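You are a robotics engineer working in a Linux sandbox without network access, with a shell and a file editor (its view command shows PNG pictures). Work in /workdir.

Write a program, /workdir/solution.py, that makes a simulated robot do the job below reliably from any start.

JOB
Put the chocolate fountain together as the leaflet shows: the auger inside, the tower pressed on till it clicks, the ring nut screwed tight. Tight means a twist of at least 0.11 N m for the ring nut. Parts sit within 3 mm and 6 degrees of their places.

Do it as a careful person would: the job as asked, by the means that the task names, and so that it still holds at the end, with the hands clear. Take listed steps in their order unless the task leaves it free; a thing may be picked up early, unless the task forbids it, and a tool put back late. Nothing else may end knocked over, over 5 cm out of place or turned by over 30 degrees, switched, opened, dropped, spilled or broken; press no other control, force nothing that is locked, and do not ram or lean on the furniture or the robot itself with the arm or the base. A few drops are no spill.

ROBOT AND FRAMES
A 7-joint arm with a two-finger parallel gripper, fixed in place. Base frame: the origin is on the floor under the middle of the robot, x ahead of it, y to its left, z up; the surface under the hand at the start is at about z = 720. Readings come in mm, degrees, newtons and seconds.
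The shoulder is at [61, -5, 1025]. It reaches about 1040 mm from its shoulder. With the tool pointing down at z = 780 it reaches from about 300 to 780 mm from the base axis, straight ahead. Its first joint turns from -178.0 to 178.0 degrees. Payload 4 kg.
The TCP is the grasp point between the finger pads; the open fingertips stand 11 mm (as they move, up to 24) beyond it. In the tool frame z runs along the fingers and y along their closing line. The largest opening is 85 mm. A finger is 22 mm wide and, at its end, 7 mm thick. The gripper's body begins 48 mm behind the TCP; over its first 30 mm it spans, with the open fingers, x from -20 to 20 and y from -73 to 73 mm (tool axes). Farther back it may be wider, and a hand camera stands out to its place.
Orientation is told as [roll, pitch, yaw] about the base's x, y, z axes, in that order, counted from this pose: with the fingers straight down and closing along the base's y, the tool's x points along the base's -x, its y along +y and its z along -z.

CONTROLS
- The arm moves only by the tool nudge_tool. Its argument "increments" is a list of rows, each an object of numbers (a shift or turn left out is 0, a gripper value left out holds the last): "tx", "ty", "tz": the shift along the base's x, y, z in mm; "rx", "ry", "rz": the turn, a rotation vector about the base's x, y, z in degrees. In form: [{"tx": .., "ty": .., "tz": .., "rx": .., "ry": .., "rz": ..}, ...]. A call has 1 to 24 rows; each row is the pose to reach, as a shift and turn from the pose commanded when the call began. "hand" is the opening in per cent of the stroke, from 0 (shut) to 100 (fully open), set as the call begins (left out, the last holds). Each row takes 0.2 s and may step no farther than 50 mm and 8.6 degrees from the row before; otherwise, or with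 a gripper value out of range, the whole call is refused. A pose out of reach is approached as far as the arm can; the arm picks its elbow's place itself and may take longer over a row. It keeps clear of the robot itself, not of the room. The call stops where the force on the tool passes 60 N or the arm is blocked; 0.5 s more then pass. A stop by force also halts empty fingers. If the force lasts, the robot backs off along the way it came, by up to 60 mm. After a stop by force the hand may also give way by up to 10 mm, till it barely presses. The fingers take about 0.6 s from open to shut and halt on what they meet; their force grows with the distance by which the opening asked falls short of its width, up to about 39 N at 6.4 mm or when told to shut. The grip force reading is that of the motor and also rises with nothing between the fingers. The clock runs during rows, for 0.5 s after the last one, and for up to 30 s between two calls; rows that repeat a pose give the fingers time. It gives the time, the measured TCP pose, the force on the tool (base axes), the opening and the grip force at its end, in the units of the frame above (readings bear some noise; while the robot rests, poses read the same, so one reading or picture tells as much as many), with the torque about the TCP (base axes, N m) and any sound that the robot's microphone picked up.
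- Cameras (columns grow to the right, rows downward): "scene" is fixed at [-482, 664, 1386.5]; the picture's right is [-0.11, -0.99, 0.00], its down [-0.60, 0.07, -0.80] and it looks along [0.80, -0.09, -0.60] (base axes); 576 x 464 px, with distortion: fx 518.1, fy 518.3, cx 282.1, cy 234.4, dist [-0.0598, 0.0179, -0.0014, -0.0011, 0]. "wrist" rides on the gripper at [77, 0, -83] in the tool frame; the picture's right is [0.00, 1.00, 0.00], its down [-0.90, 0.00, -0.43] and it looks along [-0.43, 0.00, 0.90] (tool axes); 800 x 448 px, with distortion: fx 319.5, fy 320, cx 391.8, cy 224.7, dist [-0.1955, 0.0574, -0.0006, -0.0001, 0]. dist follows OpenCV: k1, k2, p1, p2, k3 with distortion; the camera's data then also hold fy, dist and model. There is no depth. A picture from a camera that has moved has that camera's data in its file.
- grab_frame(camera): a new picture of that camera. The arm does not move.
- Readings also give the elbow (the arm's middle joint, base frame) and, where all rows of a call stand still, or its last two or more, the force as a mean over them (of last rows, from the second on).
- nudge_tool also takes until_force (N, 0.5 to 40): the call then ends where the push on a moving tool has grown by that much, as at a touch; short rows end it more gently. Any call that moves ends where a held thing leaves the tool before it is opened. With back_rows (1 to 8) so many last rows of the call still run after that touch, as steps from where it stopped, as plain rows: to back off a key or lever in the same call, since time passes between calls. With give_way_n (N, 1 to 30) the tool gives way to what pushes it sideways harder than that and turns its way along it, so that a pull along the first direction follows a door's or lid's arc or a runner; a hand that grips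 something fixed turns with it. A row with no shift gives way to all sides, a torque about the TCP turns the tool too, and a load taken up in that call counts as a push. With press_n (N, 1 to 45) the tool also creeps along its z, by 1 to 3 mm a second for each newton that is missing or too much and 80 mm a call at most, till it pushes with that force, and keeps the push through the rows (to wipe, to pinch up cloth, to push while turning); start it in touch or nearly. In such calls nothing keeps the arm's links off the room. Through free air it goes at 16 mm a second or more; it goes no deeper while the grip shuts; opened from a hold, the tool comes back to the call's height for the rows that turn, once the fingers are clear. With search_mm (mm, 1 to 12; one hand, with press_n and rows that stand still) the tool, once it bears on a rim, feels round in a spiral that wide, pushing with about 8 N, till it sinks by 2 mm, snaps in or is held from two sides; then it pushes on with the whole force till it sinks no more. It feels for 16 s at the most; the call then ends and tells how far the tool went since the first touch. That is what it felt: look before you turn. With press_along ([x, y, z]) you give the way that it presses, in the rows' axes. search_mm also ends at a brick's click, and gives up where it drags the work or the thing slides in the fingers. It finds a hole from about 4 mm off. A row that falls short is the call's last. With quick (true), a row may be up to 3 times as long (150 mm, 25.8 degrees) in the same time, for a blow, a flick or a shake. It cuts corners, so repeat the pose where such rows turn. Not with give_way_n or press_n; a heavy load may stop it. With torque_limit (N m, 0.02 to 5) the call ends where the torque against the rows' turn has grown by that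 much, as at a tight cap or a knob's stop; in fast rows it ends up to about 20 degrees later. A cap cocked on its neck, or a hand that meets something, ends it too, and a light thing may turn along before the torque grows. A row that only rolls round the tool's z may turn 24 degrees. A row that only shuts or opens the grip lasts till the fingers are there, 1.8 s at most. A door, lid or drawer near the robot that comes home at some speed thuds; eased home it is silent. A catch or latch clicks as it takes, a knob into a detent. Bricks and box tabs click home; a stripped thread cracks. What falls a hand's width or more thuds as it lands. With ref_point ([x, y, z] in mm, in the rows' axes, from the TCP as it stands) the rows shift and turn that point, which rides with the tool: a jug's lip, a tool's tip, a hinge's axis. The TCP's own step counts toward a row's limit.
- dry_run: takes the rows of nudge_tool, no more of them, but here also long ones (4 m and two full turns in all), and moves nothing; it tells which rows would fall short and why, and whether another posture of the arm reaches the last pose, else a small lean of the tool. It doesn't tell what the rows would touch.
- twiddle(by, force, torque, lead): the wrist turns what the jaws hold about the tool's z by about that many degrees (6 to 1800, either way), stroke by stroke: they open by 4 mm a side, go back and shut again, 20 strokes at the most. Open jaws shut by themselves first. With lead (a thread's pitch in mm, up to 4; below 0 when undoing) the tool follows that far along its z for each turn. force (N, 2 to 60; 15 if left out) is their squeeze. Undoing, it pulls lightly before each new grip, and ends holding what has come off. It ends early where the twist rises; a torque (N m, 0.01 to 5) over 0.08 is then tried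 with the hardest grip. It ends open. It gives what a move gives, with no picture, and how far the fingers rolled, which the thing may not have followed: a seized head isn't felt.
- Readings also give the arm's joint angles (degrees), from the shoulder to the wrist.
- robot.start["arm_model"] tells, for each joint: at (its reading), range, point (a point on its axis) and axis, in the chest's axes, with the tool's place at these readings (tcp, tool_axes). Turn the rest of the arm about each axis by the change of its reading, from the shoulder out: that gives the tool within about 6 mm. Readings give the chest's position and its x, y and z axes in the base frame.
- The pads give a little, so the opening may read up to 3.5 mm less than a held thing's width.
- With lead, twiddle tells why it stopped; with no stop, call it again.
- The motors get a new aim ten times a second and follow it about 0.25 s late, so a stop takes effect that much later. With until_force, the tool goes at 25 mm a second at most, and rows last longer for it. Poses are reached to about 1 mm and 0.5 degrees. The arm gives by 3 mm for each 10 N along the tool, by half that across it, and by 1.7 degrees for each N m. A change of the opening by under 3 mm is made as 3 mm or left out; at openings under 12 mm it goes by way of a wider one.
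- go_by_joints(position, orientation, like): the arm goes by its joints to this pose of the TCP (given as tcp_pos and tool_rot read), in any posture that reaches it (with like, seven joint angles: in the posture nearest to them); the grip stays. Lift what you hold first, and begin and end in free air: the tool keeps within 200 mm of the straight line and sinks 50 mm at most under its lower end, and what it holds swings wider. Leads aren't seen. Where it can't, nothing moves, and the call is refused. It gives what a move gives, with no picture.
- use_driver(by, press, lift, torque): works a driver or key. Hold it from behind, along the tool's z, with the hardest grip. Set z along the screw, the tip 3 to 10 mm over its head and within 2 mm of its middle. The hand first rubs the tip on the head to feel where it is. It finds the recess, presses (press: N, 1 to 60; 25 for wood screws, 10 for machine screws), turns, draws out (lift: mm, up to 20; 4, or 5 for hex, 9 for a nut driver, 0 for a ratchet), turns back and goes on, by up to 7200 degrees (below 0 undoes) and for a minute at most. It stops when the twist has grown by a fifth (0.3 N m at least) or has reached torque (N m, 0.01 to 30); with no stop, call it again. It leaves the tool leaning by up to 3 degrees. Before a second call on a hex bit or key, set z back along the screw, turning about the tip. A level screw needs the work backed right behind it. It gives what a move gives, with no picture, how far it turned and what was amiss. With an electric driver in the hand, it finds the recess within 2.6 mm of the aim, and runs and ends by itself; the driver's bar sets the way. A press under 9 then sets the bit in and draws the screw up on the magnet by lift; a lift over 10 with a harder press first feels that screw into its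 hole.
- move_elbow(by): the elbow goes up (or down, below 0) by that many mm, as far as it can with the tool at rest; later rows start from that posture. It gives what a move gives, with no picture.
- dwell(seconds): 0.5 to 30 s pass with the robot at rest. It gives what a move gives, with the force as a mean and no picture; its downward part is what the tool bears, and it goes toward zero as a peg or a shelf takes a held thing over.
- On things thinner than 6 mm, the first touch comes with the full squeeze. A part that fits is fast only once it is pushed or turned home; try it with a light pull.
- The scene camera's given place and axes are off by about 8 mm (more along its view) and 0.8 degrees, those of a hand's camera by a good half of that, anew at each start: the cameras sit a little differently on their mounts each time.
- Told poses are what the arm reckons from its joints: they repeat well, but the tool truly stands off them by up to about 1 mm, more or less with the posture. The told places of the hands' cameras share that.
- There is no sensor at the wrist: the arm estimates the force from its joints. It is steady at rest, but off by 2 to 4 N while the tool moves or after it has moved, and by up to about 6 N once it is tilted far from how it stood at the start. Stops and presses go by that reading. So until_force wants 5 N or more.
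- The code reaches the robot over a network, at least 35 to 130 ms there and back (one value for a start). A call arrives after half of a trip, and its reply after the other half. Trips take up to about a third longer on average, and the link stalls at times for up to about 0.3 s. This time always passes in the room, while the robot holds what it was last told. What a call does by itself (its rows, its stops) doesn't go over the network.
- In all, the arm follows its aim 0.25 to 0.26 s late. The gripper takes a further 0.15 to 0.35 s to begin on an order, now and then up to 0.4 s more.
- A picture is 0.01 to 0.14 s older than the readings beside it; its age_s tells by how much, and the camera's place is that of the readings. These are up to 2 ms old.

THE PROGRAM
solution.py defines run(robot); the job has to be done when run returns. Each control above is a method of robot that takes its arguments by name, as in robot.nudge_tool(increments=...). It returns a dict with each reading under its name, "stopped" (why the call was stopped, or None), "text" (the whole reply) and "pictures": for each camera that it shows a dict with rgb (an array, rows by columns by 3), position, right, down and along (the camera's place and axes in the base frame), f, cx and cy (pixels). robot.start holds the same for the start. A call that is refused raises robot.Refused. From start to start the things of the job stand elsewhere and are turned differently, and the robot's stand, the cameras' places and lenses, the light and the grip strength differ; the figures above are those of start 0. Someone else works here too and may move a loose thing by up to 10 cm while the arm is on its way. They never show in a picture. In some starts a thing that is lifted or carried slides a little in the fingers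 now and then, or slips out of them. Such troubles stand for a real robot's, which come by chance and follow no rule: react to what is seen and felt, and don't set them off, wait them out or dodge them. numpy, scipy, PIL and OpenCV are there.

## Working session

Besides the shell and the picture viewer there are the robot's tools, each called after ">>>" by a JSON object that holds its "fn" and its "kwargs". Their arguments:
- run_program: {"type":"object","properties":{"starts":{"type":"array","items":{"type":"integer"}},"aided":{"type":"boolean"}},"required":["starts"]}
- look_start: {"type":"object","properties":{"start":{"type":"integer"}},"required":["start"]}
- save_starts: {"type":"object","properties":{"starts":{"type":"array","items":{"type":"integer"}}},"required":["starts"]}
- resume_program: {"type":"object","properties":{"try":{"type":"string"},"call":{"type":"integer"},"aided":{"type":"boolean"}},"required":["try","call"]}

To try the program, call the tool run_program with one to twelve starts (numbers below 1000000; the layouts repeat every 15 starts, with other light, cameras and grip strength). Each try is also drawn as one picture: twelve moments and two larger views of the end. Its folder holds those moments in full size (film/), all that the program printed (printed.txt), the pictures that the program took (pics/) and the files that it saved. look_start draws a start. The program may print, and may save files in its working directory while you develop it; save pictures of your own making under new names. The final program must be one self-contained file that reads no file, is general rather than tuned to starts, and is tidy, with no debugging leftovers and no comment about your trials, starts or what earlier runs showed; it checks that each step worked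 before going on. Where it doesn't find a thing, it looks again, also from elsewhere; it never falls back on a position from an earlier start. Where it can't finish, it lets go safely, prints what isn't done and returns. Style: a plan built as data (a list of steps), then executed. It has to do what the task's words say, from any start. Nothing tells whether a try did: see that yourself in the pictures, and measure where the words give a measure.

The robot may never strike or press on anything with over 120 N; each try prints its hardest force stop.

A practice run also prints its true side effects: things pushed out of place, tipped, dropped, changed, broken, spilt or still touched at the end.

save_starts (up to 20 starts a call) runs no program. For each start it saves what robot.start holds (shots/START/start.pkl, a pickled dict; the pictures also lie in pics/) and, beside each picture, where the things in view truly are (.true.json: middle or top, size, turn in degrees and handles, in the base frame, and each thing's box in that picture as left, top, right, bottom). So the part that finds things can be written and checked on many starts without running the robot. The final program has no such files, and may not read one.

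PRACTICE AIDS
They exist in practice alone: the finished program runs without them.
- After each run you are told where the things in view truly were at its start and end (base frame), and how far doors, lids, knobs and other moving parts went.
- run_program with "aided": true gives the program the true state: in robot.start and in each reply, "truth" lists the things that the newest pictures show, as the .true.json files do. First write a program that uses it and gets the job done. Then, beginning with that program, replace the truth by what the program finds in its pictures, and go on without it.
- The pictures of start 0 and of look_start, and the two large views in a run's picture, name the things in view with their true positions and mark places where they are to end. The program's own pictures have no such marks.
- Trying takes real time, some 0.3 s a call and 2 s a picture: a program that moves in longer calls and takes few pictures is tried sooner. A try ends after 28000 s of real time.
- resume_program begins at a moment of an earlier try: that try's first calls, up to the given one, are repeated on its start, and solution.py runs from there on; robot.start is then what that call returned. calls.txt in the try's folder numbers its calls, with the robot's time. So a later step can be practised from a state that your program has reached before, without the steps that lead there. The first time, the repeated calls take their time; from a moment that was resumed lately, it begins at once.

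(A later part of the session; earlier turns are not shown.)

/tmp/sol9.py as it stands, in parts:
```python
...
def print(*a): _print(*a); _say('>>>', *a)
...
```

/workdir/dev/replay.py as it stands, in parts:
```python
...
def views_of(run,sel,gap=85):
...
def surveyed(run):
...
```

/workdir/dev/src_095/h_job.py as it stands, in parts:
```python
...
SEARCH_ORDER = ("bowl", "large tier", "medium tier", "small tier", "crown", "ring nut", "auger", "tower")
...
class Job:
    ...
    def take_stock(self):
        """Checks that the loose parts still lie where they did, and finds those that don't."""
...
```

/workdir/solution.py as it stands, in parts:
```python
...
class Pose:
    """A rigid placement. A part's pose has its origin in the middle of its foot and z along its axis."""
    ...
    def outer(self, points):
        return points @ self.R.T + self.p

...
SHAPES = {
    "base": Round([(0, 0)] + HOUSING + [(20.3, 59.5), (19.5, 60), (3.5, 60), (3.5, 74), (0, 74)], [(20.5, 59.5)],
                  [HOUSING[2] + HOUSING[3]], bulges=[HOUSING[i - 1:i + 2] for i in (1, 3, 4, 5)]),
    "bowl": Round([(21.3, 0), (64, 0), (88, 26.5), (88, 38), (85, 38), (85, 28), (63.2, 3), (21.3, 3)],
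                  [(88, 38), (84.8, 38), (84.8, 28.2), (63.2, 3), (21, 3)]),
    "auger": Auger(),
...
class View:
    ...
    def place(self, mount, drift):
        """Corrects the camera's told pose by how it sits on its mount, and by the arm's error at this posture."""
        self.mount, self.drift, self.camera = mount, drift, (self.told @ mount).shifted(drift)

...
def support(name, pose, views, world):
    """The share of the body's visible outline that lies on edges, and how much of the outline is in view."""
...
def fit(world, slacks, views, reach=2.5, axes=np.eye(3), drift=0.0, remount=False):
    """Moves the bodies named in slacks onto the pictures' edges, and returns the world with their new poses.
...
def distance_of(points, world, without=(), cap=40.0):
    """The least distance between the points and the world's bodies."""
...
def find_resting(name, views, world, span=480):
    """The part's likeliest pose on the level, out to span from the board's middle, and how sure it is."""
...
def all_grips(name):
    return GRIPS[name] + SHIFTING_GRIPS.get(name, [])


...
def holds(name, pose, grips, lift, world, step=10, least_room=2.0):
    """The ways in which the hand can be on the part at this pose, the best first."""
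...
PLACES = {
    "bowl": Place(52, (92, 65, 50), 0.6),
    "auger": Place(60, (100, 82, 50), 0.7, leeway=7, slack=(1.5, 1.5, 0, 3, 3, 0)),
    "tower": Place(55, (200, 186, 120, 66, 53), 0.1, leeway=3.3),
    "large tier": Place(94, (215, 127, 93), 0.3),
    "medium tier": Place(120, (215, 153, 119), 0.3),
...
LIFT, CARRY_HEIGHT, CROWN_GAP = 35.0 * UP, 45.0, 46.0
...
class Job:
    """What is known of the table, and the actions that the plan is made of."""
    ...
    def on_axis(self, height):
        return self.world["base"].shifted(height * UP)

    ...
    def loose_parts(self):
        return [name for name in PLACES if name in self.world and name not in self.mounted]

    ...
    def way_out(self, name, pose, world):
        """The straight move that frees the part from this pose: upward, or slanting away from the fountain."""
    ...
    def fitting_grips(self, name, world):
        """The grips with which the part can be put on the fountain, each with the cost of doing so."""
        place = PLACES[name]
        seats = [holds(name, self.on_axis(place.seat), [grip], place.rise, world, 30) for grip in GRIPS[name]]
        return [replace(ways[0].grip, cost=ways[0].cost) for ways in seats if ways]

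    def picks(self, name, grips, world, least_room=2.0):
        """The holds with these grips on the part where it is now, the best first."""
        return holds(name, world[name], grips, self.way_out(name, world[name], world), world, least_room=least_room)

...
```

```bash
cd /workdir && cmp solution.py dev/final_097.py && echo same && wc -l solution.py && cat runs/097_start6011/printed.txt | tail -40 && ls runs/097_start6011
```

```text
same
2131 solution.py
press the tower on over the auger: the hand can't get at the tower
press the tower on over the auger: the hand can't get at the tower
press the tower on over the auger: the hand can't get at the tower
press the tower on over the auger: the hand can't get at the tower
press the tower on over the auger: the hand can't get at the tower
press the tower on over the auger: the hand can't get at the tower
press the tower on over the auger: the hand can't get at the tower
Not done: press the tower on over the auger; make sure that the tower has clicked; slide the large tier down the tower; slide the medium tier down the tower; slide the small tier down the tower; put the crown on; make sure that the tower is still clicked; set the ring nut on its thread; run the ring nut down; screw the ring nut tight; check the fountain with the hand clear.
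calls.txt
film
film.png
pics
printed.txt
solution.py
```

View /workdir/runs/097_start6011/film.png

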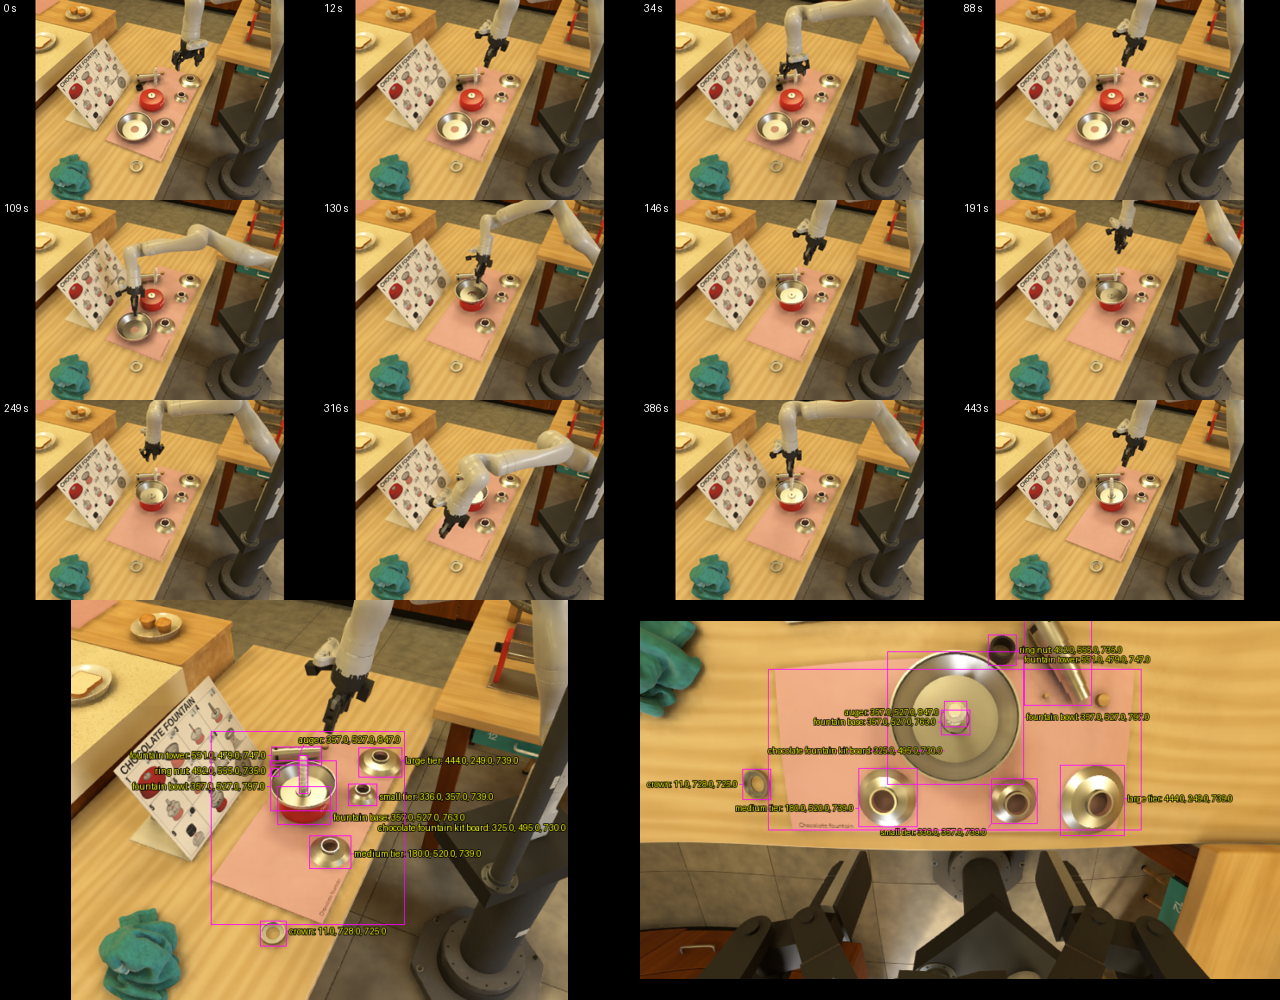

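```bash
cd /workdir && tail -60 runs/097_start6011/calls.txt | cut -c1-220; grep -n "can't get at" solution.py
```

```text
123 328.9 s grab_frame
124 332.4 s go_by_joints
125 333.6 s dwell
126 333.7 s grab_frame
127 366.6 s go_by_joints
128 368.4 s nudge_tool
129 369.5 s dwell
130 369.7 s grab_frame
131 372.6 s nudge_tool
132 374.5 s nudge_tool
133 376.3 s nudge_tool
134 378.1 s nudge_tool
135 379.3 s dwell
136 379.4 s grab_frame
137 381.6 s go_by_joints
138 383.4 s go_by_joints
139 384.5 s dwell
140 384.6 s grab_frame
141 386.0 s nudge_tool
142 387.2 s nudge_tool
143 388.4 s nudge_tool
144 389.6 s dwell
145 389.7 s grab_frame
146 391.1 s nudge_tool
147 391.9 s nudge_tool
148 392.8 s nudge_tool
149 396.4 s nudge_tool
150 398.2 s nudge_tool
151 400.3 s nudge_tool
152 401.4 s dwell
153 401.6 s grab_frame
154 404.0 s go_by_joints
155 405.2 s dwell
156 405.3 s grab_frame
157 408.9 s nudge_tool
158 409.7 s go_by_joints
159 410.9 s dwell
160 411.0 s grab_frame
161 414.6 s nudge_tool
162 415.5 s go_by_joints
163 416.6 s dwell
164 416.8 s grab_frame
165 420.5 s nudge_tool
166 421.3 s go_by_joints
167 422.4 s dwell
168 422.6 s grab_frame
169 426.2 s nudge_tool
170 427.1 s go_by_joints
171 428.2 s dwell
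172 428.3 s grab_frame
173 431.5 s nudge_tool
174 432.4 s go_by_joints
175 433.5 s dwell
176 433.6 s grab_frame
177 437.0 s nudge_tool
178 437.8 s go_by_joints
179 438.9 s dwell
180 439.1 s grab_frame
181 442.4 s nudge_tool
182 443.2 s go_by_joints
1732:            raise Trouble(f"the hand can't get at the {name}")
```

```bash
cd /workdir && sed -n 1640,1775p solution.py; cat dev/replay.py | head -60
```

```text
        for spot, rest in product(spots, poses[::3]):
            pose = rest.shifted(spot)
            skin = pose.outer(SHAPES[name].skin[::3])
            if (np.abs(board.inner(skin)[:, :2]) < np.add(BOARD_TOP[-1][:2], (0, 15))).all():
                room = min(distance_of(skin, world, [name, "board"]) for world in worlds)
                places.append((room - 0.15 * abs(np.hypot(*(spot - SHOULDER)[:2]) - 520), room, pose))
        return [pose for _, room, pose in sorted(places, key=lambda place: -place[0]) if room > 8]

    def world_before(self, name):
        """The world as it will be when the part's turn has come."""
        return {**self.world, **{other: self.on_axis(PLACES[other].seat) for other in parts_before(name)}}

    def layings(self, name, grips):
        """The holds with these grips that lay the part where it can be taken for the fountain, the best first.

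        A part that can't be laid level is let go on its edge, so that it falls the right way up.
        """
        later, plans = self.world_before(name), []
        fitting, places = self.fitting_grips(name, later), self.spare_places(name, rests(name)[0], (self.world, later))
        for tilt in (0, 25, 40, 50, 60):
            for pose in places[:30] if tilt else places:
                spot = np.r_[pose.outer(SHAPES[name].middle)[:2], BOARD_Z]
                turns = [spin(toward) @ spin(tilt, 1) @ pose.R for toward in range(0, 360, 30)]
                poses = [resting(name, axes).shifted(spot) for axes in turns] if tilt else [pose]
                ways = [way for rest in poses for way in holds(name, rest, grips, LIFT, self.world)]
                again = ways and holds(name, pose, fitting, LIFT, later)
                if again:
                    plans.append(min((replace(way, cost=way.cost + again[0].cost) for way in ways), key=cost_of))
                if len(plans) > 5:
                    break
            if plans:
                return sorted(plans, key=cost_of)
        raise Trouble(f"there is no room for the {name}")

    def open_layings(self, name):
        """The holds that lay the held part on its side, with room for the usual grips, the best first."""
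        later, plans = self.world_before(name), []
        lying = next(poses for poses in rests(name) if is_lying(poses[0]))
        for pose in self.spare_places(name, lying, (self.world, later)):
            ways = holds(name, pose, [self.grip], LIFT, self.world)
            if ways and holds(name, pose, all_grips(name), LIFT, later, 20, 8):
                plans.append(ways[0])
            if len(plans) > 20:
                break
        return sorted(plans, key=lambda way: way.cost + 0.1 * angle_from(way.tool, self.arm.tool))

    def shifting_picks(self, name):
        """The holds with which the part is best taken to be laid elsewhere."""
        picks = {id(grip.tool): ways for grip in all_grips(name) if (ways := self.picks(name, [grip], self.world))}
        if picks:
            chosen = self.layings(name, [replace(ways[0].grip, cost=ways[0].cost) for ways in picks.values()])[0].grip
            return picks[id(chosen.tool)]
        pose = self.world[name]
        grips = AWKWARD_GRIPS.get(name, []) if pose.tilt > 30 else []
        return holds(name, pose, grips, self.way_out(name, pose, self.world), self.world, step=5)

    def shift(self, name):
        """Moves the part to somewhere from where it can be put on the fountain, or else at least into the open."""
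        if not self.held:
            picks = self.shifting_picks(name)
            if not picks:
                return self.uncover(name) if self.can_uncover(name) else self.drag(name)
            self.take(name, self.first_in_reach(picks, backed_off))
        ways = self.open_layings(name) if self.grip.awkward else self.layings(name, [self.grip])
        self.put_down(self.first_in_reach(ways, lambda tool: tool.shifted(LIFT)).tool)

    def can_uncover(self, name):
        skin = self.world[name].outer(SHAPES[name].skin)
        loose = {other: self.world[other] for other in self.mounted if "tower" not in self.mounted}
        return distance_of(skin, loose, cap=100) < 70

    def uncover(self, name):
        """Takes the bowl off again, and first what stands in it, to get a part out from under its rim."""
        while self.mounted:
            self.shift(self.mounted.pop())
        if name in self.world:
            self.shift(name)
        raise Trouble(f"the bowl had to come off to get at the {name}")

    def drag(self, name):
        """Draws a part that the fingers can't get round into the open, with their shut tips in its hollow."""
        pose, plans = self.world[name], []
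        skin = pose.outer(SHAPES[name].skin)
        least = min(distance_of(skin, self.world, [name]), 0) - 1
        for length, toward in product((50, 90, 130), range(0, 360, 20)):
            way = length * spin(toward)[:, 0]
            free = all(distance_of(skin + share * way, self.world, [name]) > least for share in np.linspace(0, 1, 14))
            if free and self.world["board"].inner(pose.p + way)[0] > -130:
                again = holds(name, pose.shifted(way), all_grips(name), LIFT, self.world, 20, 8)
                ways = again and holds(name, pose, hooks(name), way, self.world, 20)
                plans += [(ways[0].cost + again[0].cost + length / 10, way, ways)] if ways else []
        if not plans or is_lying(pose):
            raise Trouble(f"the hand can't get at the {name}")
        _, way, ways = min(plans, key=lambda plan: plan[0])
        self.close_in(name, self.first_in_reach(ways, backed_off))
        del self.world[name]
        self.check(self.arm.glide(self.arm.tool.shifted(way), pace=5, until_force=10))
        self.arm.draw_back(backed_off(self.arm.tool.shifted(-4 * unit(way))), pace=8)

    def put_down(self, tool):
        name, planned = self.held, self.grip.tool
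        self.travel(tool.shifted(LIFT))
        self.measure_grip(self.arm.look())
        sunk = min((tool @ grip.inverse()).outer(SHAPES[name].skin)[:, 2].min() for grip in (planned, self.grip.tool))
        self.feel(tool.shifted((BOARD_Z + 5 - sunk) * UP), 5, 8)
        self.feel(self.arm.tool.shifted(-9 * UP), 1.2, 5)
        self.release(on_edge=self.grip.width < 10 and abs(tool.R[2, 1]) > 0.5)
        pose, share = refined(name, self.world.pop(name), [self.arm.look()], self.world)
        if share > FOUND:
            self.world[name] = pose

    def make_room(self):
        """Moves any part out of the way that the hand could hardly get at once the fountain has grown beside it."""
        for name in PLACES:
            grips = all_grips(name)
            if name in self.world and name not in self.mounted and self.held is None:
                if not self.picks(name, grips, self.world_before(name), 5) and self.picks(name, grips, self.world, 5):
                    self.shift(name)
            elif name == self.held:
                self.shift(name)

    # ------------------------------------------------------------ building

    def fetch(self, name):
        """Takes the part with a grip that suits its place, unless it is there. If need be, it is laid anew first."""
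        for _ in range(3):
            self.take_stock()
            if name not in self.world:
                self.go_to_view(BASE_ON_BOARD.at(PLACES[name].seat + 20), 260, 0, 30)
                self.see_on_fountain(name)
            if name == "crown" and self.is_on_axis(self.world[name], 12):
                self.push_crown_down()
            if self.is_seated(name, self.world[name]):
                return
            for other in self.lying_on(name):
                self.shift(other)
exec(open('/workdir/dev/load.py').read())
def views_of(run,sel,gap=85):
    fs=sorted(glob.glob(f'/workdir/runs/{run}/pics/*.png'),key=lambda f:int(os.path.basename(f).split('_')[0]))
    fs=[f for f in fs if not os.path.basename(f).startswith('000')]
    out=[]
    for f in fs[sel] if isinstance(sel,slice) else [f for f in fs if int(os.path.basename(f).split('_')[0]) in sel]:
        d=json.load(open(f[:-4]+'.json')); d['rgb']=np.array(Image.open(f).convert('RGB'))
        C=np.c_[d['right'],d['down'],d['along']]; T=np.c_[[0,1,0],unit(np.array([-0.90,0,-0.43])),unit(np.array([-0.43,0,0.90]))]
        R=Rotation.from_matrix(C@T.T).as_matrix(); p=np.array(d['position'])-R@[77,0,-83]
        out.append(view_of(dict(pic=d,p=p,R=R,gap=gap,cam='scene' if 'scene' in f else 'wrist')))
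    return out
def surveyed(run):
    V=views_of(run,slice(0,8)); board=find_board(V[0]); views=V[1:]
    world=find_fixtures(board,views); world['leaflet']=find_leaflet(views,world)
    for name in SEARCH_ORDER:
        pose,share=find_resting(name,views,world); print(name,pose and pose.outer(SHAPES[name].middle),pose and round(pose.tilt),round(share,2))
        if share>FOUND: world[name]=pose
    slacks={"base": FLAT, "board": FLAT, **{name: LOOSE for name in PLACES if name in world}}
    world=fit(world,slacks,views,reach=1.5,drift=0.3,remount=True)
    return world,views
```

```bash
cd /workdir && ls runs/097_start6011/pics | tail -20; grep -n "^def \|^class \|    def " solution.py | sed -n 1,200p
```

```text
167_wrist.json
167_wrist.png
173_wrist.json
173_wrist.png
181_wrist.json
181_wrist.png
184_wrist.json
184_wrist.png
189_wrist.json
189_wrist.png
193_wrist.json
193_wrist.png
197_wrist.json
197_wrist.png
201_wrist.json
201_wrist.png
206_wrist.json
206_wrist.png
210_wrist.json
210_wrist.png
20:class Trouble(Exception):
29:def unit(v):
33:def turn(vector):
37:def turn_of(matrix):
41:def spin(angle, axis=2):
50:def angle_between(a, b):
54:def swing(a, b):
59:def bearing(v):
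63:def wrapped(angle):
67:def grid(*axes):
71:def steps_within(reach, step):
75:class Pose:
78:    def __init__(self, p=(0, 0, 0), R=None):
82:    def __matmul__(self, other):
86:    def axis(self):
90:    def tilt(self):
93:    def inverse(self):
96:    def outer(self, points):
99:    def inner(self, points):
102:    def at(self, height):
105:    def shifted(self, by):
108:    def turned(self, rotation, about):
112:def angle_from(a, b):
122:class Round:
131:    def __init__(self, section, rims, walls=(), ledges=(), soles=(), bulges=()):
146:    def _skin(self):
155:    def _around(count):
159:    def distance(self, points):
167:    def plainness(self, eye):
171:    def edges(self, eye, spacing):
195:    def hides(self, points, eye):
208:class Auger(Round):
213:    def __init__(self):
219:    def shows_side(self, eye):
222:    def plainness(self, eye):
225:    def screwed(self, angle):
229:    def flight(self, angles):
236:    def side(self, eye, spacing):
239:    def edges(self, eye, spacing):
242:    def hides(self, points, eye):
246:class RoughAuger(Auger):
249:    def side(self, eye, spacing):
254:class Block:
257:    def __init__(self, near, far, lines=(), spacing=5.0):
269:    def distance(self, points):
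272:    def edges(self, eye, spacing):
280:    def hides(self, points, eye):
289:def face(x0, x1, y0, y1, z):
293:def border(corners):
297:def leaflet_shape():
299:    def on_card(across, up):
307:def tier_shape(radius, bore):
345:def sample(image, pixels):
353:def doubled(normals):
358:class View:
361:    def __init__(self, picture, mount=Pose(), covers=()):
380:    def place(self, mount, drift):
385:    def _edges(channels):
393:    def project(self, points, shifts=None):
405:    def wiped(self, bodies, blur):
420:    def unexplained(self, world):
431:    def softened(self, blur, kept=True):
436:    def sees(self, points, bodies=()):
445:    def trace(self, shape, pose, bodies, pixels_apart):
457:    def snap(self, pixels, normals, reach):
471:def bodies_of(world, without=()):
475:def scan(name, pose, shifts, views, world):
487:def support(name, pose, views, world):
500:def fit(world, slacks, views, reach=2.5, axes=np.eye(3), drift=0.0, remount=False):
555:def fingertip(gap):
561:def fingers(gap, margin=0.0):
565:    def slice_of(side, half_width, y0, y1, z):
588:def hand_points(gap):
592:def mast_room(joints):
603:def joints_for(tool, roll_near=None):
625:def tool_at(joints):
633:def postures_between(start, end, step):
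638:def hand_turn(heading, lean):
643:def distance_of(points, world, without=(), cap=40.0):
654:def clearance(tool, gap, world, load=None, without=()):
664:def raised(tool, rise):
674:def ways_out(tool, world):
682:def route(joints, goal, gap, world, load=None):
688:    def room(posture):
691:    def free(postures, margin):
698:    def ways_up(posture):
731:def viewpoints(target, distance, heading, lean=12):
744:class Arm:
747:    def __init__(self, robot):
751:    def _read(self, reply):
758:    def call(self, control, **arguments):
767:    def look(self):
773:    def set_gap(self, gap):
776:    def glide(self, goal, pace=15.0, turn_pace=4.0, **options):
784:    def settle(self, goal, tolerance=0.35):
795:    def ease_off(self):
801:    def draw_back(self, goal, pace=4.0):
807:    def roll_to(self, goal):
812:    def roll_pressed(self, angle, force):
817:    def swing(self, posture):
845:def peaks(scores, places, apart, count):
854:def find_board(view):
875:def square(reach, step):
879:def best_of(name, poses, shifts, views, world):
886:def find_fixtures(board, views):
902:def find_leaflet(views, world):
909:def resting(name, axes):
916:def rests(name):
918:    def lying(tilt, step):
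926:def attitudes(name):
933:class Ground:
938:    def __init__(self, world, names=()):
948:    def landings(self, skin, places):
955:def tiles_by_clutter(views, world, span):
968:def leanings(name, pose, count=2):
974:def above_ground(name, pose, board):
981:def refined(name, guess, views, world):
995:def located(name, pose, view, world, slack, reach, leans=2):
1001:    def fitted(start):
1022:def best_on_tiles(name, poses, tiles, step, ground, rough_views, views, world):
1048:def find_resting(name, views, world, span=480):
1060:def find_leaning(name, views, world):
1072:class Grip:
1085:class Hold:
1095:def grip_at(axes, in_part, in_tool, width, opening, cost):
1100:def ring_grips(width, lowest, leans, cost=0.0):
1112:def side_grips(width, height, past, leans, cost=0.0):
1119:def awkward_grips(width, height, depth, cost=0.0):
1129:def end_grips(length):
1135:def pinches(point, slope, width, plays, cost=0.0):
1145:def rim_pinches(radius):
1151:def turned_over(name):
1156:def from_below(name, grips):
1161:def hooks(name):
1200:def all_grips(name):
1204:def backed_off(tool, by=BACK_OFF):
1208:def strain(joints):
1215:def hold_cost(name, grip, tool, lift, world, least_room=2.0):
1233:def holds(name, pose, grips, lift, world, step=10, least_room=2.0):
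1247:class Place:
1261:    def rise(self):
1295:def is_lying(pose):
1299:def parts_before(name):
1303:class Job:
1306:    def __init__(self, robot):
1313:    def check(self, stopped):
1320:    def feel(self, goal, pace, force):
1326:    def route_to(self, goal):
1330:    def travel(self, *goals):
1340:    def go_to_view(self, spot, distance, aside, lean):
1345:    def look_from(self, viewpoint):
1349:    def look_from_all(self, viewpoints):
1357:    def on_axis(self, height):
1360:    def height_of(self, pose):
1363:    def held_pose(self):
1366:    def loose_parts(self):
1369:    def with_load(self, world):
1374:    def survey(self):
1397:    def rough_board(self):
1408:    def find_missing(self):
1431:    def take_stock(self):
1445:    def check_bowl(self, view):
1453:    def look_closely(self, name):
1465:    def look_at_fountain(self):
1470:    def place_fountain(self, view):
1479:    def find_fountain(self):
1489:    def fountain_in_view(self, view, world):
1492:    def clear_parts(self):
1496:    def likely_shift(self, view, shifts, world):
1502:    def follow_fountain(self, view, shift, least_share):
1515:    def measure_grip(self, view):
1530:    def find_on_fountain(self, name, view):
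1545:    def see_on_fountain(self, name):
1559:    def way_out(self, name, pose, world):
1573:    def fitting_grips(self, name, world):
1579:    def picks(self, name, grips, world, least_room=2.0):
1583:    def first_in_reach(self, holds, approach):
1588:        def has_failed(hold):
1597:    def close_in(self, name, hold):
1612:    def take(self, name, hold):
1623:    def release(self, on_edge=False):
1636:    def spare_places(self, name, poses, worlds):
1648:    def world_before(self, name):
1652:    def layings(self, name, grips):
1674:    def open_layings(self, name):
1686:    def shifting_picks(self, name):
1696:    def shift(self, name):
1706:    def can_uncover(self, name):
1711:    def uncover(self, name):
1719:    def drag(self, name):
1739:    def put_down(self, tool):
1751:    def make_room(self):
1763:    def fetch(self, name):
1784:    def mount(self, name):
1805:    def is_raised(self, name):
1808:    def lying_on(self, name):
1814:    def is_on_axis(self, pose, within):
1817:    def is_seated(self, name, pose):
1821:    def seat_is_free(self, name):
1825:    def seat_holds(self, name):
```

```bash
cd /workdir && cat > dev/why6011.py <<'EOF'
exec(open('/workdir/dev/replay.py').read())
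world,views=surveyed('097_start6011')
for k,v in world.items(): print(k, np.round(v.p), round(v.tilt), np.round(v.R[:,0],2), np.round(v.axis,2))
pose=world['tower']
for without in ([],['leaflet'],['nut'],['auger']):
    w={k:v for k,v in world.items() if k not in without}
    print(without,len(holds('tower',pose,all_grips('tower'),LIFT,w,10,2.0)))
import pickle; pickle.dump({k:(v.p,v.R) for k,v in world.items()},open('/tmp/w6011.pkl','wb'))
EOF
timeout 200 python3 dev/why6011.py; sed -n 1431,1464p solution.py; sed -n 1559,1582p solution.py; sed -n 1763,1783p solution.py
```

```text
bowl [209.85 673.15 745.82] 0 0.63
large tier [442.92 250.18 738.91] 0 0.59
medium tier [178.5  521.13 739.98] 0 0.58
small tier [334.28 358.72 739.45] 1 0.61
crown [  8.24 728.94 727.19] 173 0.57
ring nut [490.31 556.93 734.85] 12 0.58
auger [492.98 454.57 787.41] 0 0.62
tower [543.94 483.59 748.1 ] 88 0.46
base [355. 528. 726.] 0 [ 0.71  0.71 -0.  ] [-0.  0.  1.]
board [323. 497. 726.] 0 [0.71 0.71 0.  ] [ 0. -0.  1.]
pin [493. 455. 726.] 0 [0.71 0.71 0.  ] [ 0. -0.  1.]
peg [564. 377. 726.] 0 [0.71 0.71 0.  ] [ 0. -0.  1.]
leaflet [434. 718. 720.] 0 [ 0.68  0.73 -0.  ] [ 0. -0.  1.]
bowl [210. 673. 727.] 0 [ 1.  0. -0.] [ 0. -0.  1.]
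large tier [443. 250. 725.] 0 [ 1. -0. -0.] [ 0. -0.  1.]
medium tier [178. 521. 727.] 0 [ 1.  0. -0.] [ 0. -0.  1.]
small tier [334. 359. 726.] 1 [ 1.   -0.   -0.01] [ 0.01 -0.    1.  ]
crown [  6. 730. 730.] 170 [-0.99 -0.01 -0.16] [ 0.16 -0.05 -0.99]
ring nut [489. 555. 724.] 12 [ 0.99 -0.01 -0.13] [0.13 0.17 0.98]
auger [493. 455. 726.] 0 [1. 0. 0.] [-0.  0.  1.]
tower [562. 554. 746.] 88 [-0.01 -0.03 -1.  ] [-0.24 -0.97  0.03]
[] 18
['leaflet'] 18
['nut'] 18
['auger'] 68
    def take_stock(self):
        """Checks that the loose parts still lie where they did, and finds those that don't."""
        self.go_to_view(*OVERVIEW)
        view = self.arm.look()
        if "bowl" in self.mounted and "tower" not in self.mounted:
            self.check_bowl(view)
        self.place_fountain(view)
        for name in self.loose_parts():
            pose = fit(self.world, {name: (1.5, 1.5, 0.5, 0.5, 0.5, 1)}, [view])[name]
            share, in_view = support(name, pose, [view], self.world)
            if in_view > 0.3 and share < 0.33:
                del self.world[name]
        self.find_missing()

    def check_bowl(self, view):
        """Till the tower holds the bowl, a falling part can knock it off its seat. It then lies aslant."""
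        pose, share = located("bowl", self.world["bowl"], view, self.world, SNUG, 15, leans=6)
        if share > FOUND and pose.tilt > 3:
            self.mounted.remove("bowl")
            self.world["bowl"] = pose
            raise Trouble("the bowl has come off its seat")

    def look_closely(self, name):
        """Corrects a part's pose from a picture taken just before the hand goes for it.

        Its height is left alone where it lies on the level and is seen from above.
        """
        view, pose = self.arm.look(), self.world[name]
        height_slack = 1.5 if self.is_raised(name) or unit(pose.p - view.camera.p)[2] > -0.6 else 0
        self.world[name], share = located(name, pose, view, self.world, (3, 3, height_slack, 2, 2, 3), 9)
        if share < (FAINT if name == "tower" else FOUND):
            del self.world[name]
            raise Trouble(f"the {name} is no longer where it was")

    def way_out(self, name, pose, world):
        """The straight move that frees the part from this pose: upward, or slanting away from the fountain."""
        if self.is_on_axis(pose, 20) and pose.tilt < 30:
            return self.on_axis(max(PLACES[name].gates[0], self.height_of(pose) + 10)).p - pose.p
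        skin, ways = pose.outer(SHAPES[name].skin), []
        outward = unit((pose.outer(SHAPES[name].middle) - world["base"].p) * [1, 1, 0])
        for slant in np.radians((0, 20, 40, 60, 80)):
            way, rooms = np.zeros(3), []
            while len(rooms) < 50 and (len(rooms) < 7 or rooms[-1] < 9 or way[2] < 15):
                way = way + 5 * (np.cos(slant) * UP + np.sin(slant) * outward)
                rooms.append(distance_of(skin + way, world, [name]))
            ways.append((min(*rooms, 1.0) - 0.5 * slant - 0.01 * len(rooms), way))
        return max(ways, key=lambda way: way[0])[1]

    def fitting_grips(self, name, world):
        """The grips with which the part can be put on the fountain, each with the cost of doing so."""
        place = PLACES[name]
        seats = [holds(name, self.on_axis(place.seat), [grip], place.rise, world, 30) for grip in GRIPS[name]]
        return [replace(ways[0].grip, cost=ways[0].cost) for ways in seats if ways]

    def picks(self, name, grips, world, least_room=2.0):
        """The holds with these grips on the part where it is now, the best first."""
        return holds(name, world[name], grips, self.way_out(name, world[name], world), world, least_room=least_room)

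    def fetch(self, name):
        """Takes the part with a grip that suits its place, unless it is there. If need be, it is laid anew first."""
        for _ in range(3):
            self.take_stock()
            if name not in self.world:
                self.go_to_view(BASE_ON_BOARD.at(PLACES[name].seat + 20), 260, 0, 30)
                self.see_on_fountain(name)
            if name == "crown" and self.is_on_axis(self.world[name], 12):
                self.push_crown_down()
            if self.is_seated(name, self.world[name]):
                return
            for other in self.lying_on(name):
                self.shift(other)
            if not self.seat_is_free(name):
                self.make_room()
            picks = self.picks(name, self.fitting_grips(name, self.world), self.world)
            if picks:
                return self.take(name, self.first_in_reach(picks, backed_off))
            self.shift(name)
        raise Trouble(f"the {name} lies badly")
```

View /workdir/runs/097_start6011/pics/206_wrist.png

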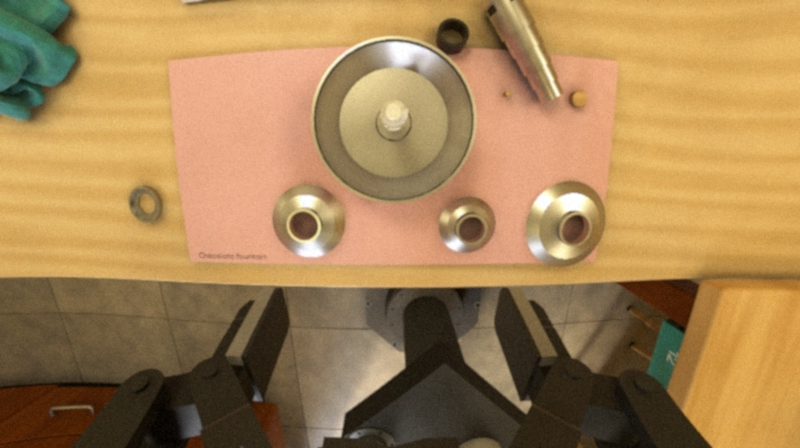

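```bash
cd /workdir && cat > dev/why6011b.py <<'EOF'
exec(open('/workdir/dev/replay.py').read())
import pickle
world={k:Pose(*v) for k,v in pickle.load(open('/tmp/w6011.pkl','rb')).items()}
job=Job.__new__(Job); job.world=world; job.mounted=['bowl','auger']; job.held=None
for n in job.mounted: world[n]=job.on_axis(PLACES[n].seat)
pose=world['tower']
print('way out',job.way_out('tower',pose,world))
print('fitting',len(job.picks('tower',job.fitting_grips('tower',world),world)),'all',len(job.picks('tower',all_grips('tower'),world)))
skin=pose.outer(SHAPES['tower'].skin)
print({k:round(distance_of(skin,{k:v},cap=200),1) for k,v in world.items() if k!='tower'})
for sel in ([181],[206]):
    v=views_of('097_start6011',sel)
    p=fit(world,{'tower':(1.5,1.5,.5,.5,.5,1)},v)['tower']
    print(sel,support('tower',p,v,world))
v=views_of('097_start6011',[184,206])
p,s=find_resting('tower',v,{k:w for k,w in world.items() if k!='tower'})
print(p.outer(SHAPES['tower'].middle),p.axis,s)
world['tower']=p
print('way out',job.way_out('tower',p,world),'all',len(job.picks('tower',all_grips('tower'),world)))
EOF
timeout 150 python3 dev/why6011b.py; sed -n 1374,1430p solution.py; sed -n 1,125p runs/097_start6011/calls.txt | awk '{printf "%s %s %s | ", $1,$2,$4}'
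```

```text
way out [ 0.  0. 35.]
fitting 40 all 68
{'base': 103.2, 'board': 1.2, 'pin': 23.8, 'peg': 31.6, 'leaflet': 26.2, 'bowl': 109.7, 'large tier': 116.4, 'medium tier': 200, 'small tier': 151.5, 'crown': 200, 'ring nut': 25.0, 'auger': 174.7}
[181] (np.float64(0.4897898510897197), np.float64(1.0))
[206] (np.float64(0.49522018891518527), np.float64(0.7982456140350878))
[544.94 481.54 749.45] [-0.21 -0.98 -0.05] 0.5599683553445924
way out [ 0.  0. 35.] all 86
    def survey(self):
        """Finds the board, the leaflet and the parts, and how the wrist camera sits on its mount."""
        board = self.rough_board()
        self.world = {"board": board, "leaflet": board @ Pose([220, 0, 0])}
        self.arm.set_gap(OPEN)
        views = [self.look_from(view) for view in (OVERVIEW, LEAFLET_VIEW) + SIDE_VIEWS]
        over_base = raised(Pose(board.outer(np.array([35, 0, 100])), hand_turn(bearing(board.p - SHOULDER), 0)), 110)
        for twist in (-115, 0, 115):
            self.travel(over_base @ Pose(R=spin(twist)))
            views.append(self.arm.look())
        world = find_fixtures(board, views)
        if not world:
            raise Trouble("the fountain's base is not to be seen")
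        world["leaflet"] = find_leaflet(views, world)
        for name in SEARCH_ORDER:
            pose, share = find_resting(name, views, world)
            if share > FOUND:
                world[name] = pose
        slacks = {"base": FLAT, "board": FLAT, **{name: LOOSE for name in PLACES if name in world}}
        self.world = fit(world, slacks, views, reach=1.5, drift=0.3, remount=True)
        self.arm.mount = views[0].mount
        self.find_missing()

    def rough_board(self):
        board = find_board(View(self.robot.grab_frame(camera="scene")["pictures"]["scene"]))
        for heading in (30, -20, 80, -70):
            if board:
                break
            self.travel(*islice(viewpoints(SHOULDER * [1, 1, 0] + spin(heading) @ [560, 0, BOARD_Z], 520, heading), 5))
            board = find_board(self.arm.look())
        if not board:
            raise Trouble("the kit's board is not to be seen")
        return board

    def find_missing(self):
        """Looks for the parts that are missing, from more and more sides. A doubtful find gets a closer look.

        The tower's polished flanks can mirror what it lies on. Where it shows nowhere clearly, a faint find will do.
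        """
        views, faint = [], []
        for more, finder in SEARCHES:
            missing = [name for name in SEARCH_ORDER if name not in self.world]
            views += self.look_from_all(more) if missing else []
            for name in missing if views else ():
                pose, share = finder(name, views, self.world)
                if FAINT < share < FOUND + 0.05:
                    spot = self.world["board"].inner(pose.outer(SHAPES[name].middle))
                    closer = self.look_from_all([(spot, 290, aside, 15) for aside in (-45, 45)])
                    pose, share = refined(name, pose, closer or views, self.world)
                    views += closer
                if share > FOUND:
                    self.world[name] = pose
                elif share > FAINT and name == "tower" and finder is not find_leaning:
                    faint.append((share, pose))
        if faint:
            self.world.setdefault("tower", max(faint, key=lambda find: find[0])[1])

1 0.1 grab_frame | 2 1.9 nudge_tool | 3 6.2 go_by_joints | 4 10.5 go_by_joints | 5 11.6 dwell | 6 11.7 grab_frame | 7 15.0 go_by_joints | 8 16.1 dwell | 9 16.2 grab_frame | 10 19.3 go_by_joints | 11 20.4 dwell | 12 20.6 grab_frame | 13 23.7 go_by_joints | 14 24.8 dwell | 15 24.9 grab_frame | 16 29.5 go_by_joints | 17 33.8 go_by_joints | 18 35.0 dwell | 19 35.1 grab_frame | 20 39.0 go_by_joints | 21 42.7 go_by_joints | 22 43.9 dwell | 23 44.0 grab_frame | 24 48.0 go_by_joints | 25 51.7 go_by_joints | 26 52.8 dwell | 27 53.0 grab_frame | 28 88.4 go_by_joints | 29 89.5 dwell | 30 89.7 grab_frame | 31 94.1 go_by_joints | 32 95.0 go_by_joints | 33 97.2 nudge_tool | 34 98.5 dwell | 35 98.7 grab_frame | 36 101.8 nudge_tool | 37 103.4 nudge_tool | 38 104.3 nudge_tool | 39 105.1 nudge_tool | 40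 106.0 nudge_tool | 41 106.8 nudge_tool | 42 108.8 nudge_tool | 43 110.7 nudge_tool | 44 111.8 dwell | 45 112.0 grab_frame | 46 114.3 go_by_joints | 47 117.0 go_by_joints | 48 118.1 dwell | 49 118.3 grab_frame | 50 120.1 nudge_tool | 51 121.0 nudge_tool | 52 121.8 nudge_tool | 53 122.6 nudge_tool | 54 123.5 nudge_tool | 55 125.1 nudge_tool | 56 126.5 nudge_tool | 57 127.6 dwell | 58 127.8 grab_frame | 59 129.6 nudge_tool | 60 130.5 nudge_tool | 61 131.4 nudge_tool | 62 132.2 nudge_tool | 63 133.1 nudge_tool | 64 135.3 nudge_tool | 65 137.4 nudge_tool | 66 139.4 nudge_tool | 67 140.5 dwell | 68 140.7 grab_frame | 69 144.5 go_by_joints | 70 145.6 dwell | 71 145.8 grab_frame | 72 147.1 go_by_joints | 73 148.2 dwell | 74 148.4 grab_frame | 75 150.3 go_by_joints | 76 151.4 dwell | 77 151.6 grab_frame | 78 154.5 go_by_joints | 79 155.7 dwell | 80 155.8 grab_frame | 81 181.1 go_by_joints | 82 182.2 dwell | 83 182.4 grab_frame | 84 186.5 go_by_joints | 85 190.3 go_by_joints | 86 191.4 dwell | 87 191.6 grab_frame | 88 198.2 go_by_joints | 89 199.3 dwell | 90 199.4 grab_frame | 91 203.6 go_by_joints | 92 207.4 go_by_joints | 93 208.5 dwell | 94 208.7 grab_frame | 95 215.0 go_by_joints | 96 216.2 dwell | 97 216.3 grab_frame | 98 248.9 go_by_joints | 99 250.0 dwell | 100 250.2 grab_frame | 101 254.3 go_by_joints | 102 258.1 go_by_joints | 103 259.2 dwell | 104 259.4 grab_frame | 105 262.0 go_by_joints | 106 263.1 dwell | 107 263.3 grab_frame | 108 269.2 go_by_joints | 109 274.8 go_by_joints | 110 275.9 dwell | 111 276.1 grab_frame | 112 280.2 go_by_joints | 113 281.4 dwell | 114 281.5 grab_frame | 115 315.7 go_by_joints | 116 316.8 dwell | 117 317.0 grab_frame | 118 319.3 go_by_joints | 119 320.4 dwell | 120 320.7 grab_frame | 121 327.6 go_by_joints | 122 328.7 dwell | 123 328.9 grab_frame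 | 124 332.4 go_by_joints | 125 333.6 dwell | 
```

```bash
cd /workdir && ls runs/097_start6011/pics | grep png | tr '\n' ' '; echo; grep -n "^SEARCHES" -A8 solution.py; sed -n 1340,1356p solution.py
cat > dev/why6011c.py <<'EOF'
exec(open('/workdir/dev/replay.py').read())
import pickle
run='097_start6011'
nums=sorted(int(os.path.basename(f).split('_')[0]) for f in glob.glob(f'/workdir/runs/{run}/pics/*.png') if not os.path.basename(f).startswith('000'))
calls=[l.split() for l in open(f'/workdir/runs/{run}/calls.txt')]
grabs=[int(c[0]) for c in calls if c and c[-1]=='grab_frame']
print(len(nums),len(grabs),list(zip(grabs,nums)))
EOF
timeout 60 python3 dev/why6011c.py
```

```text
000_scene.png 000_wrist.png 001_scene.png 008_wrist.png 011_wrist.png 015_wrist.png 019_wrist.png 024_wrist.png 029_wrist.png 034_wrist.png 038_wrist.png 044_wrist.png 056_wrist.png 061_wrist.png 071_wrist.png 083_wrist.png 087_wrist.png 090_wrist.png 093_wrist.png 097_wrist.png 101_wrist.png 106_wrist.png 109_wrist.png 114_wrist.png 118_wrist.png 122_wrist.png 126_wrist.png 130_wrist.png 135_wrist.png 138_wrist.png 142_wrist.png 145_wrist.png 148_wrist.png 152_wrist.png 157_wrist.png 163_wrist.png 167_wrist.png 173_wrist.png 181_wrist.png 184_wrist.png 189_wrist.png 193_wrist.png 197_wrist.png 201_wrist.png 206_wrist.png 210_wrist.png 
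1287:SEARCHES = (
1288-    ((OVERVIEW,) + SIDE_VIEWS, find_resting),
1289-    ((((170, 250, 0), 380, -50, 20), ((170, -250, 0), 380, 50, 20), ((-90, 0, 0), 380, 0, 12)), find_resting),
1290-    ((((45, 0, 90), 330, 70, 25), ((45, 0, 90), 330, -70, 25), FOUNTAIN_VIEW), find_leaning),
1291-    (tuple(((50, aside, 0), 380, 0, 12) for aside in (430, 680, -430, -680)), partial(find_resting, span=840)),
1292-)
1293-
1294-
1295-def is_lying(pose):
    def go_to_view(self, spot, distance, aside, lean):
        board = self.world["board"]
        goals = viewpoints(board.outer(np.array(spot, float)), distance, bearing(board.R[:, 0]) + aside, lean)
        self.travel(*islice(goals, 12))

    def look_from(self, viewpoint):
        self.go_to_view(*viewpoint)
        return self.arm.look()

    def look_from_all(self, viewpoints):
        """Pictures from those of the viewpoints that the hand can get to."""
        views = []
        for viewpoint in viewpoints:
            with suppress(Trouble):
                views.append(self.look_from(viewpoint))
        return views

44 44 [(1, 1), (6, 8), (9, 11), (12, 15), (15, 19), (19, 24), (23, 29), (27, 34), (30, 38), (35, 44), (45, 56), (49, 61), (58, 71), (68, 83), (71, 87), (74, 90), (77, 93), (80, 97), (83, 101), (87, 106), (90, 109), (94, 114), (97, 118), (100, 122), (104, 126), (107, 130), (111, 135), (114, 138), (117, 142), (120, 145), (123, 148), (126, 152), (130, 157), (136, 163), (140, 167), (145, 173), (153, 181), (156, 184), (160, 189), (164, 193), (168, 197), (172, 201), (176, 206), (180, 210)]
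```

```bash
cd /workdir && cat > dev/why6011d.py <<'EOF'
exec(open('/workdir/dev/replay.py').read())
run='097_start6011'
world,first=surveyed(run)
mount=first[0].mount
class A:
    queue=[87,90,93,97,101,106,109,114,118,122,126,130,135,138,142,145,148,152]
    def look(self):
        n=self.queue.pop(0); v=views_of(run,[n])[0]; v.place(mount,np.zeros_like(getattr(v,'drift',np.zeros(6)))) if False else None
        print('look',n,flush=True); return v
job=Job.__new__(Job); job.world=world; job.mounted=['bowl']; job.held=None; job.arm=A()
job.go_to_view=lambda *a:None
world['bowl']=job.on_axis(PLACES['bowl'].seat)
v=job.arm.look()
for name in job.loose_parts():
    pose=fit(world,{name:(1.5,1.5,.5,.5,.5,1)},[v])[name]
    print(name,np.round(support(name,pose,[v],world),2))
EOF
timeout 120 python3 dev/why6011d.py; sed -n 358,384p solution.py
```

```text
bowl [209.85 673.15 745.82] 0 0.63
large tier [442.92 250.18 738.91] 0 0.59
medium tier [178.5  521.13 739.98] 0 0.58
small tier [334.28 358.72 739.45] 1 0.61
crown [  8.24 728.94 727.19] 173 0.57
ring nut [490.31 556.93 734.85] 12 0.58
auger [492.98 454.57 787.41] 0 0.62
tower [543.94 483.59 748.1 ] 88 0.46
look 87
auger [0.63 1.  ]
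tower [0.41 0.7 ]
large tier [0.59 1.  ]
medium tier [0.46 1.  ]
small tier [0.5 1. ]
crown [0.17 1.  ]
ring nut [0.46 0.93]
class View:
    """A picture, its camera, and the colours and edges in it. Covers are the parts of the hand in view."""

    def __init__(self, picture, mount=Pose(), covers=()):
        axes = np.array([picture["right"], picture["down"], picture["along"]]).T
        self.told = Pose(picture["position"], Rotation.from_matrix(axes).as_matrix())
        self.covers = list(covers)
        self.place(mount, np.zeros(3))
        self.focal = float(picture["f"]), float(picture["fy"])
        self.centre = float(picture["cx"]), float(picture["cy"])
        self.distortion = [float(value) for value in picture["dist"]]
        self.size = np.array(picture["rgb"].shape[1::-1])
        red, green, blue = np.moveaxis(np.log(picture["rgb"].astype(np.float32) + 20), 2, 0)
        light = 0.35 * red + 0.5 * green + 0.15 * blue
        self.pinkness = cv2.GaussianBlur(red + blue - 2 * green, None, 1.0)
        self.green = cv2.GaussianBlur(green - red, None, 2.0) > 0.25
        self.edges = self._edges(np.dstack([light, 2.5 * (red - green), 0.8 * (green - blue)]))
        strength = np.linalg.norm(self.edges, axis=2, keepdims=True)
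        self.faint = float(max(3.5 * np.percentile(strength, 35), 0.025))
        self.outline = cv2.resize(self.edges * strength / (strength ** 2 + self.faint ** 2), tuple(self.size),
                                  interpolation=cv2.INTER_AREA)

    def place(self, mount, drift):
        """Corrects the camera's told pose by how it sits on its mount, and by the arm's error at this posture."""
        self.mount, self.drift, self.camera = mount, drift, (self.told @ mount).shifted(drift)

    @staticmethod
```

View /workdir/runs/097_start6011/pics/087_wrist.png

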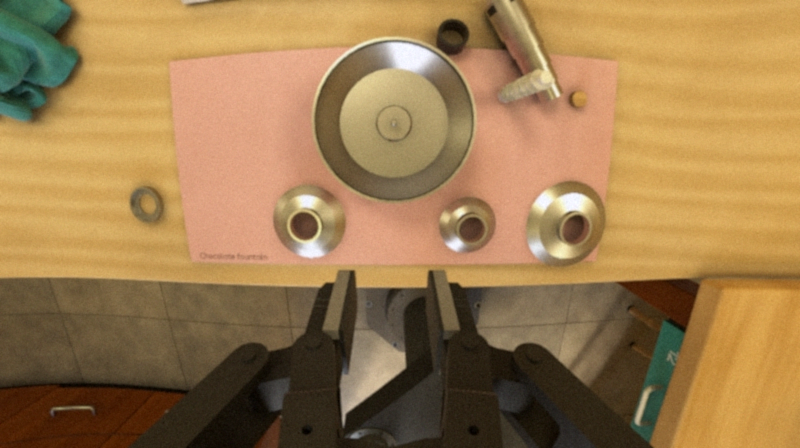

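```bash
cd /workdir && cat > dev/why6011e.py <<'EOF'
exec(open('/workdir/dev/replay.py').read())
run='097_start6011'
world,first=surveyed(run)
mount=first[0].mount
class A:
    queue=[87,90,93,97,101,106,109,114,118,122,126,130,135,138,142,145,148,152]
    def look(self):
        n=self.queue.pop(0); v=views_of(run,[n],gap=30)[0]; v.place(mount,np.zeros(3))
        print('look',n,'missing',[k for k in SEARCH_ORDER if k not in job.world],flush=True); return v
job=Job.__new__(Job); job.world=world; job.mounted=['bowl']; job.held=None; job.arm=A()
job.go_to_view=lambda *a:None
world['bowl']=job.on_axis(PLACES['bowl'].seat)
job.take_stock()
world=job.world
for k in SEARCH_ORDER:
    if k in world: print(k,np.round(world[k].outer(SHAPES[k].middle)),round(world[k].tilt))
world['auger']=job.on_axis(PLACES['auger'].seat)
print('picks',len(job.picks('tower',all_grips('tower'),world)))
EOF
timeout 300 python3 dev/why6011e.py
```

```text
bowl [209.85 673.15 745.82] 0 0.63
large tier [442.92 250.18 738.91] 0 0.59
medium tier [178.5  521.13 739.98] 0 0.58
small tier [334.28 358.72 739.45] 1 0.61
crown [  8.24 728.94 727.19] 173 0.57
ring nut [490.31 556.93 734.85] 12 0.58
auger [492.98 454.57 787.41] 0 0.62
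tower [543.94 483.59 748.1 ] 88 0.46
look 87 missing []
look 90 missing ['crown', 'tower']
look 93 missing ['crown', 'tower']
look 97 missing ['crown', 'tower']
look 101 missing ['tower']
look 106 missing ['tower']
look 109 missing ['tower']
look 114 missing ['tower']
look 118 missing ['tower']
look 122 missing ['tower']
look 126 missing ['tower']
look 130 missing ['tower']
look 135 missing ['tower']
look 138 missing ['tower']
look 142 missing ['tower']
look 145 missing ['tower']
look 148 missing ['tower']
look 152 missing ['tower']
Traceback (most recent call last):
  File "/workdir/dev/why6011e.py", line 13, in <module>
    job.take_stock()
    ~~~~~~~~~~~~~~^^
  File "/workdir/dev/src/h_job.py", line 202, in take_stock
    self.find_missing()
    ~~~~~~~~~~~~~~~~~^^
  File "/workdir/dev/src/h_job.py", line 180, in find_missing
    closer = self.look_from_all([(spot, 290, aside, 15) for aside in (-45, 45)])
  File "/workdir/dev/src/h_job.py", line 113, in look_from_all
    views.append(self.look_from(viewpoint))
                 ~~~~~~~~~~~~~~^^^^^^^^^^^
  File "/workdir/dev/src/h_job.py", line 106, in look_from
    return self.arm.look()
           ~~~~~~~~~~~~~^^
  File "/workdir/dev/why6011e.py", line 8, in look
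    n=self.queue.pop(0); v=views_of(run,[n],gap=30)[0]; v.place(mount,np.zeros(3))
IndexError: pop from empty list
```

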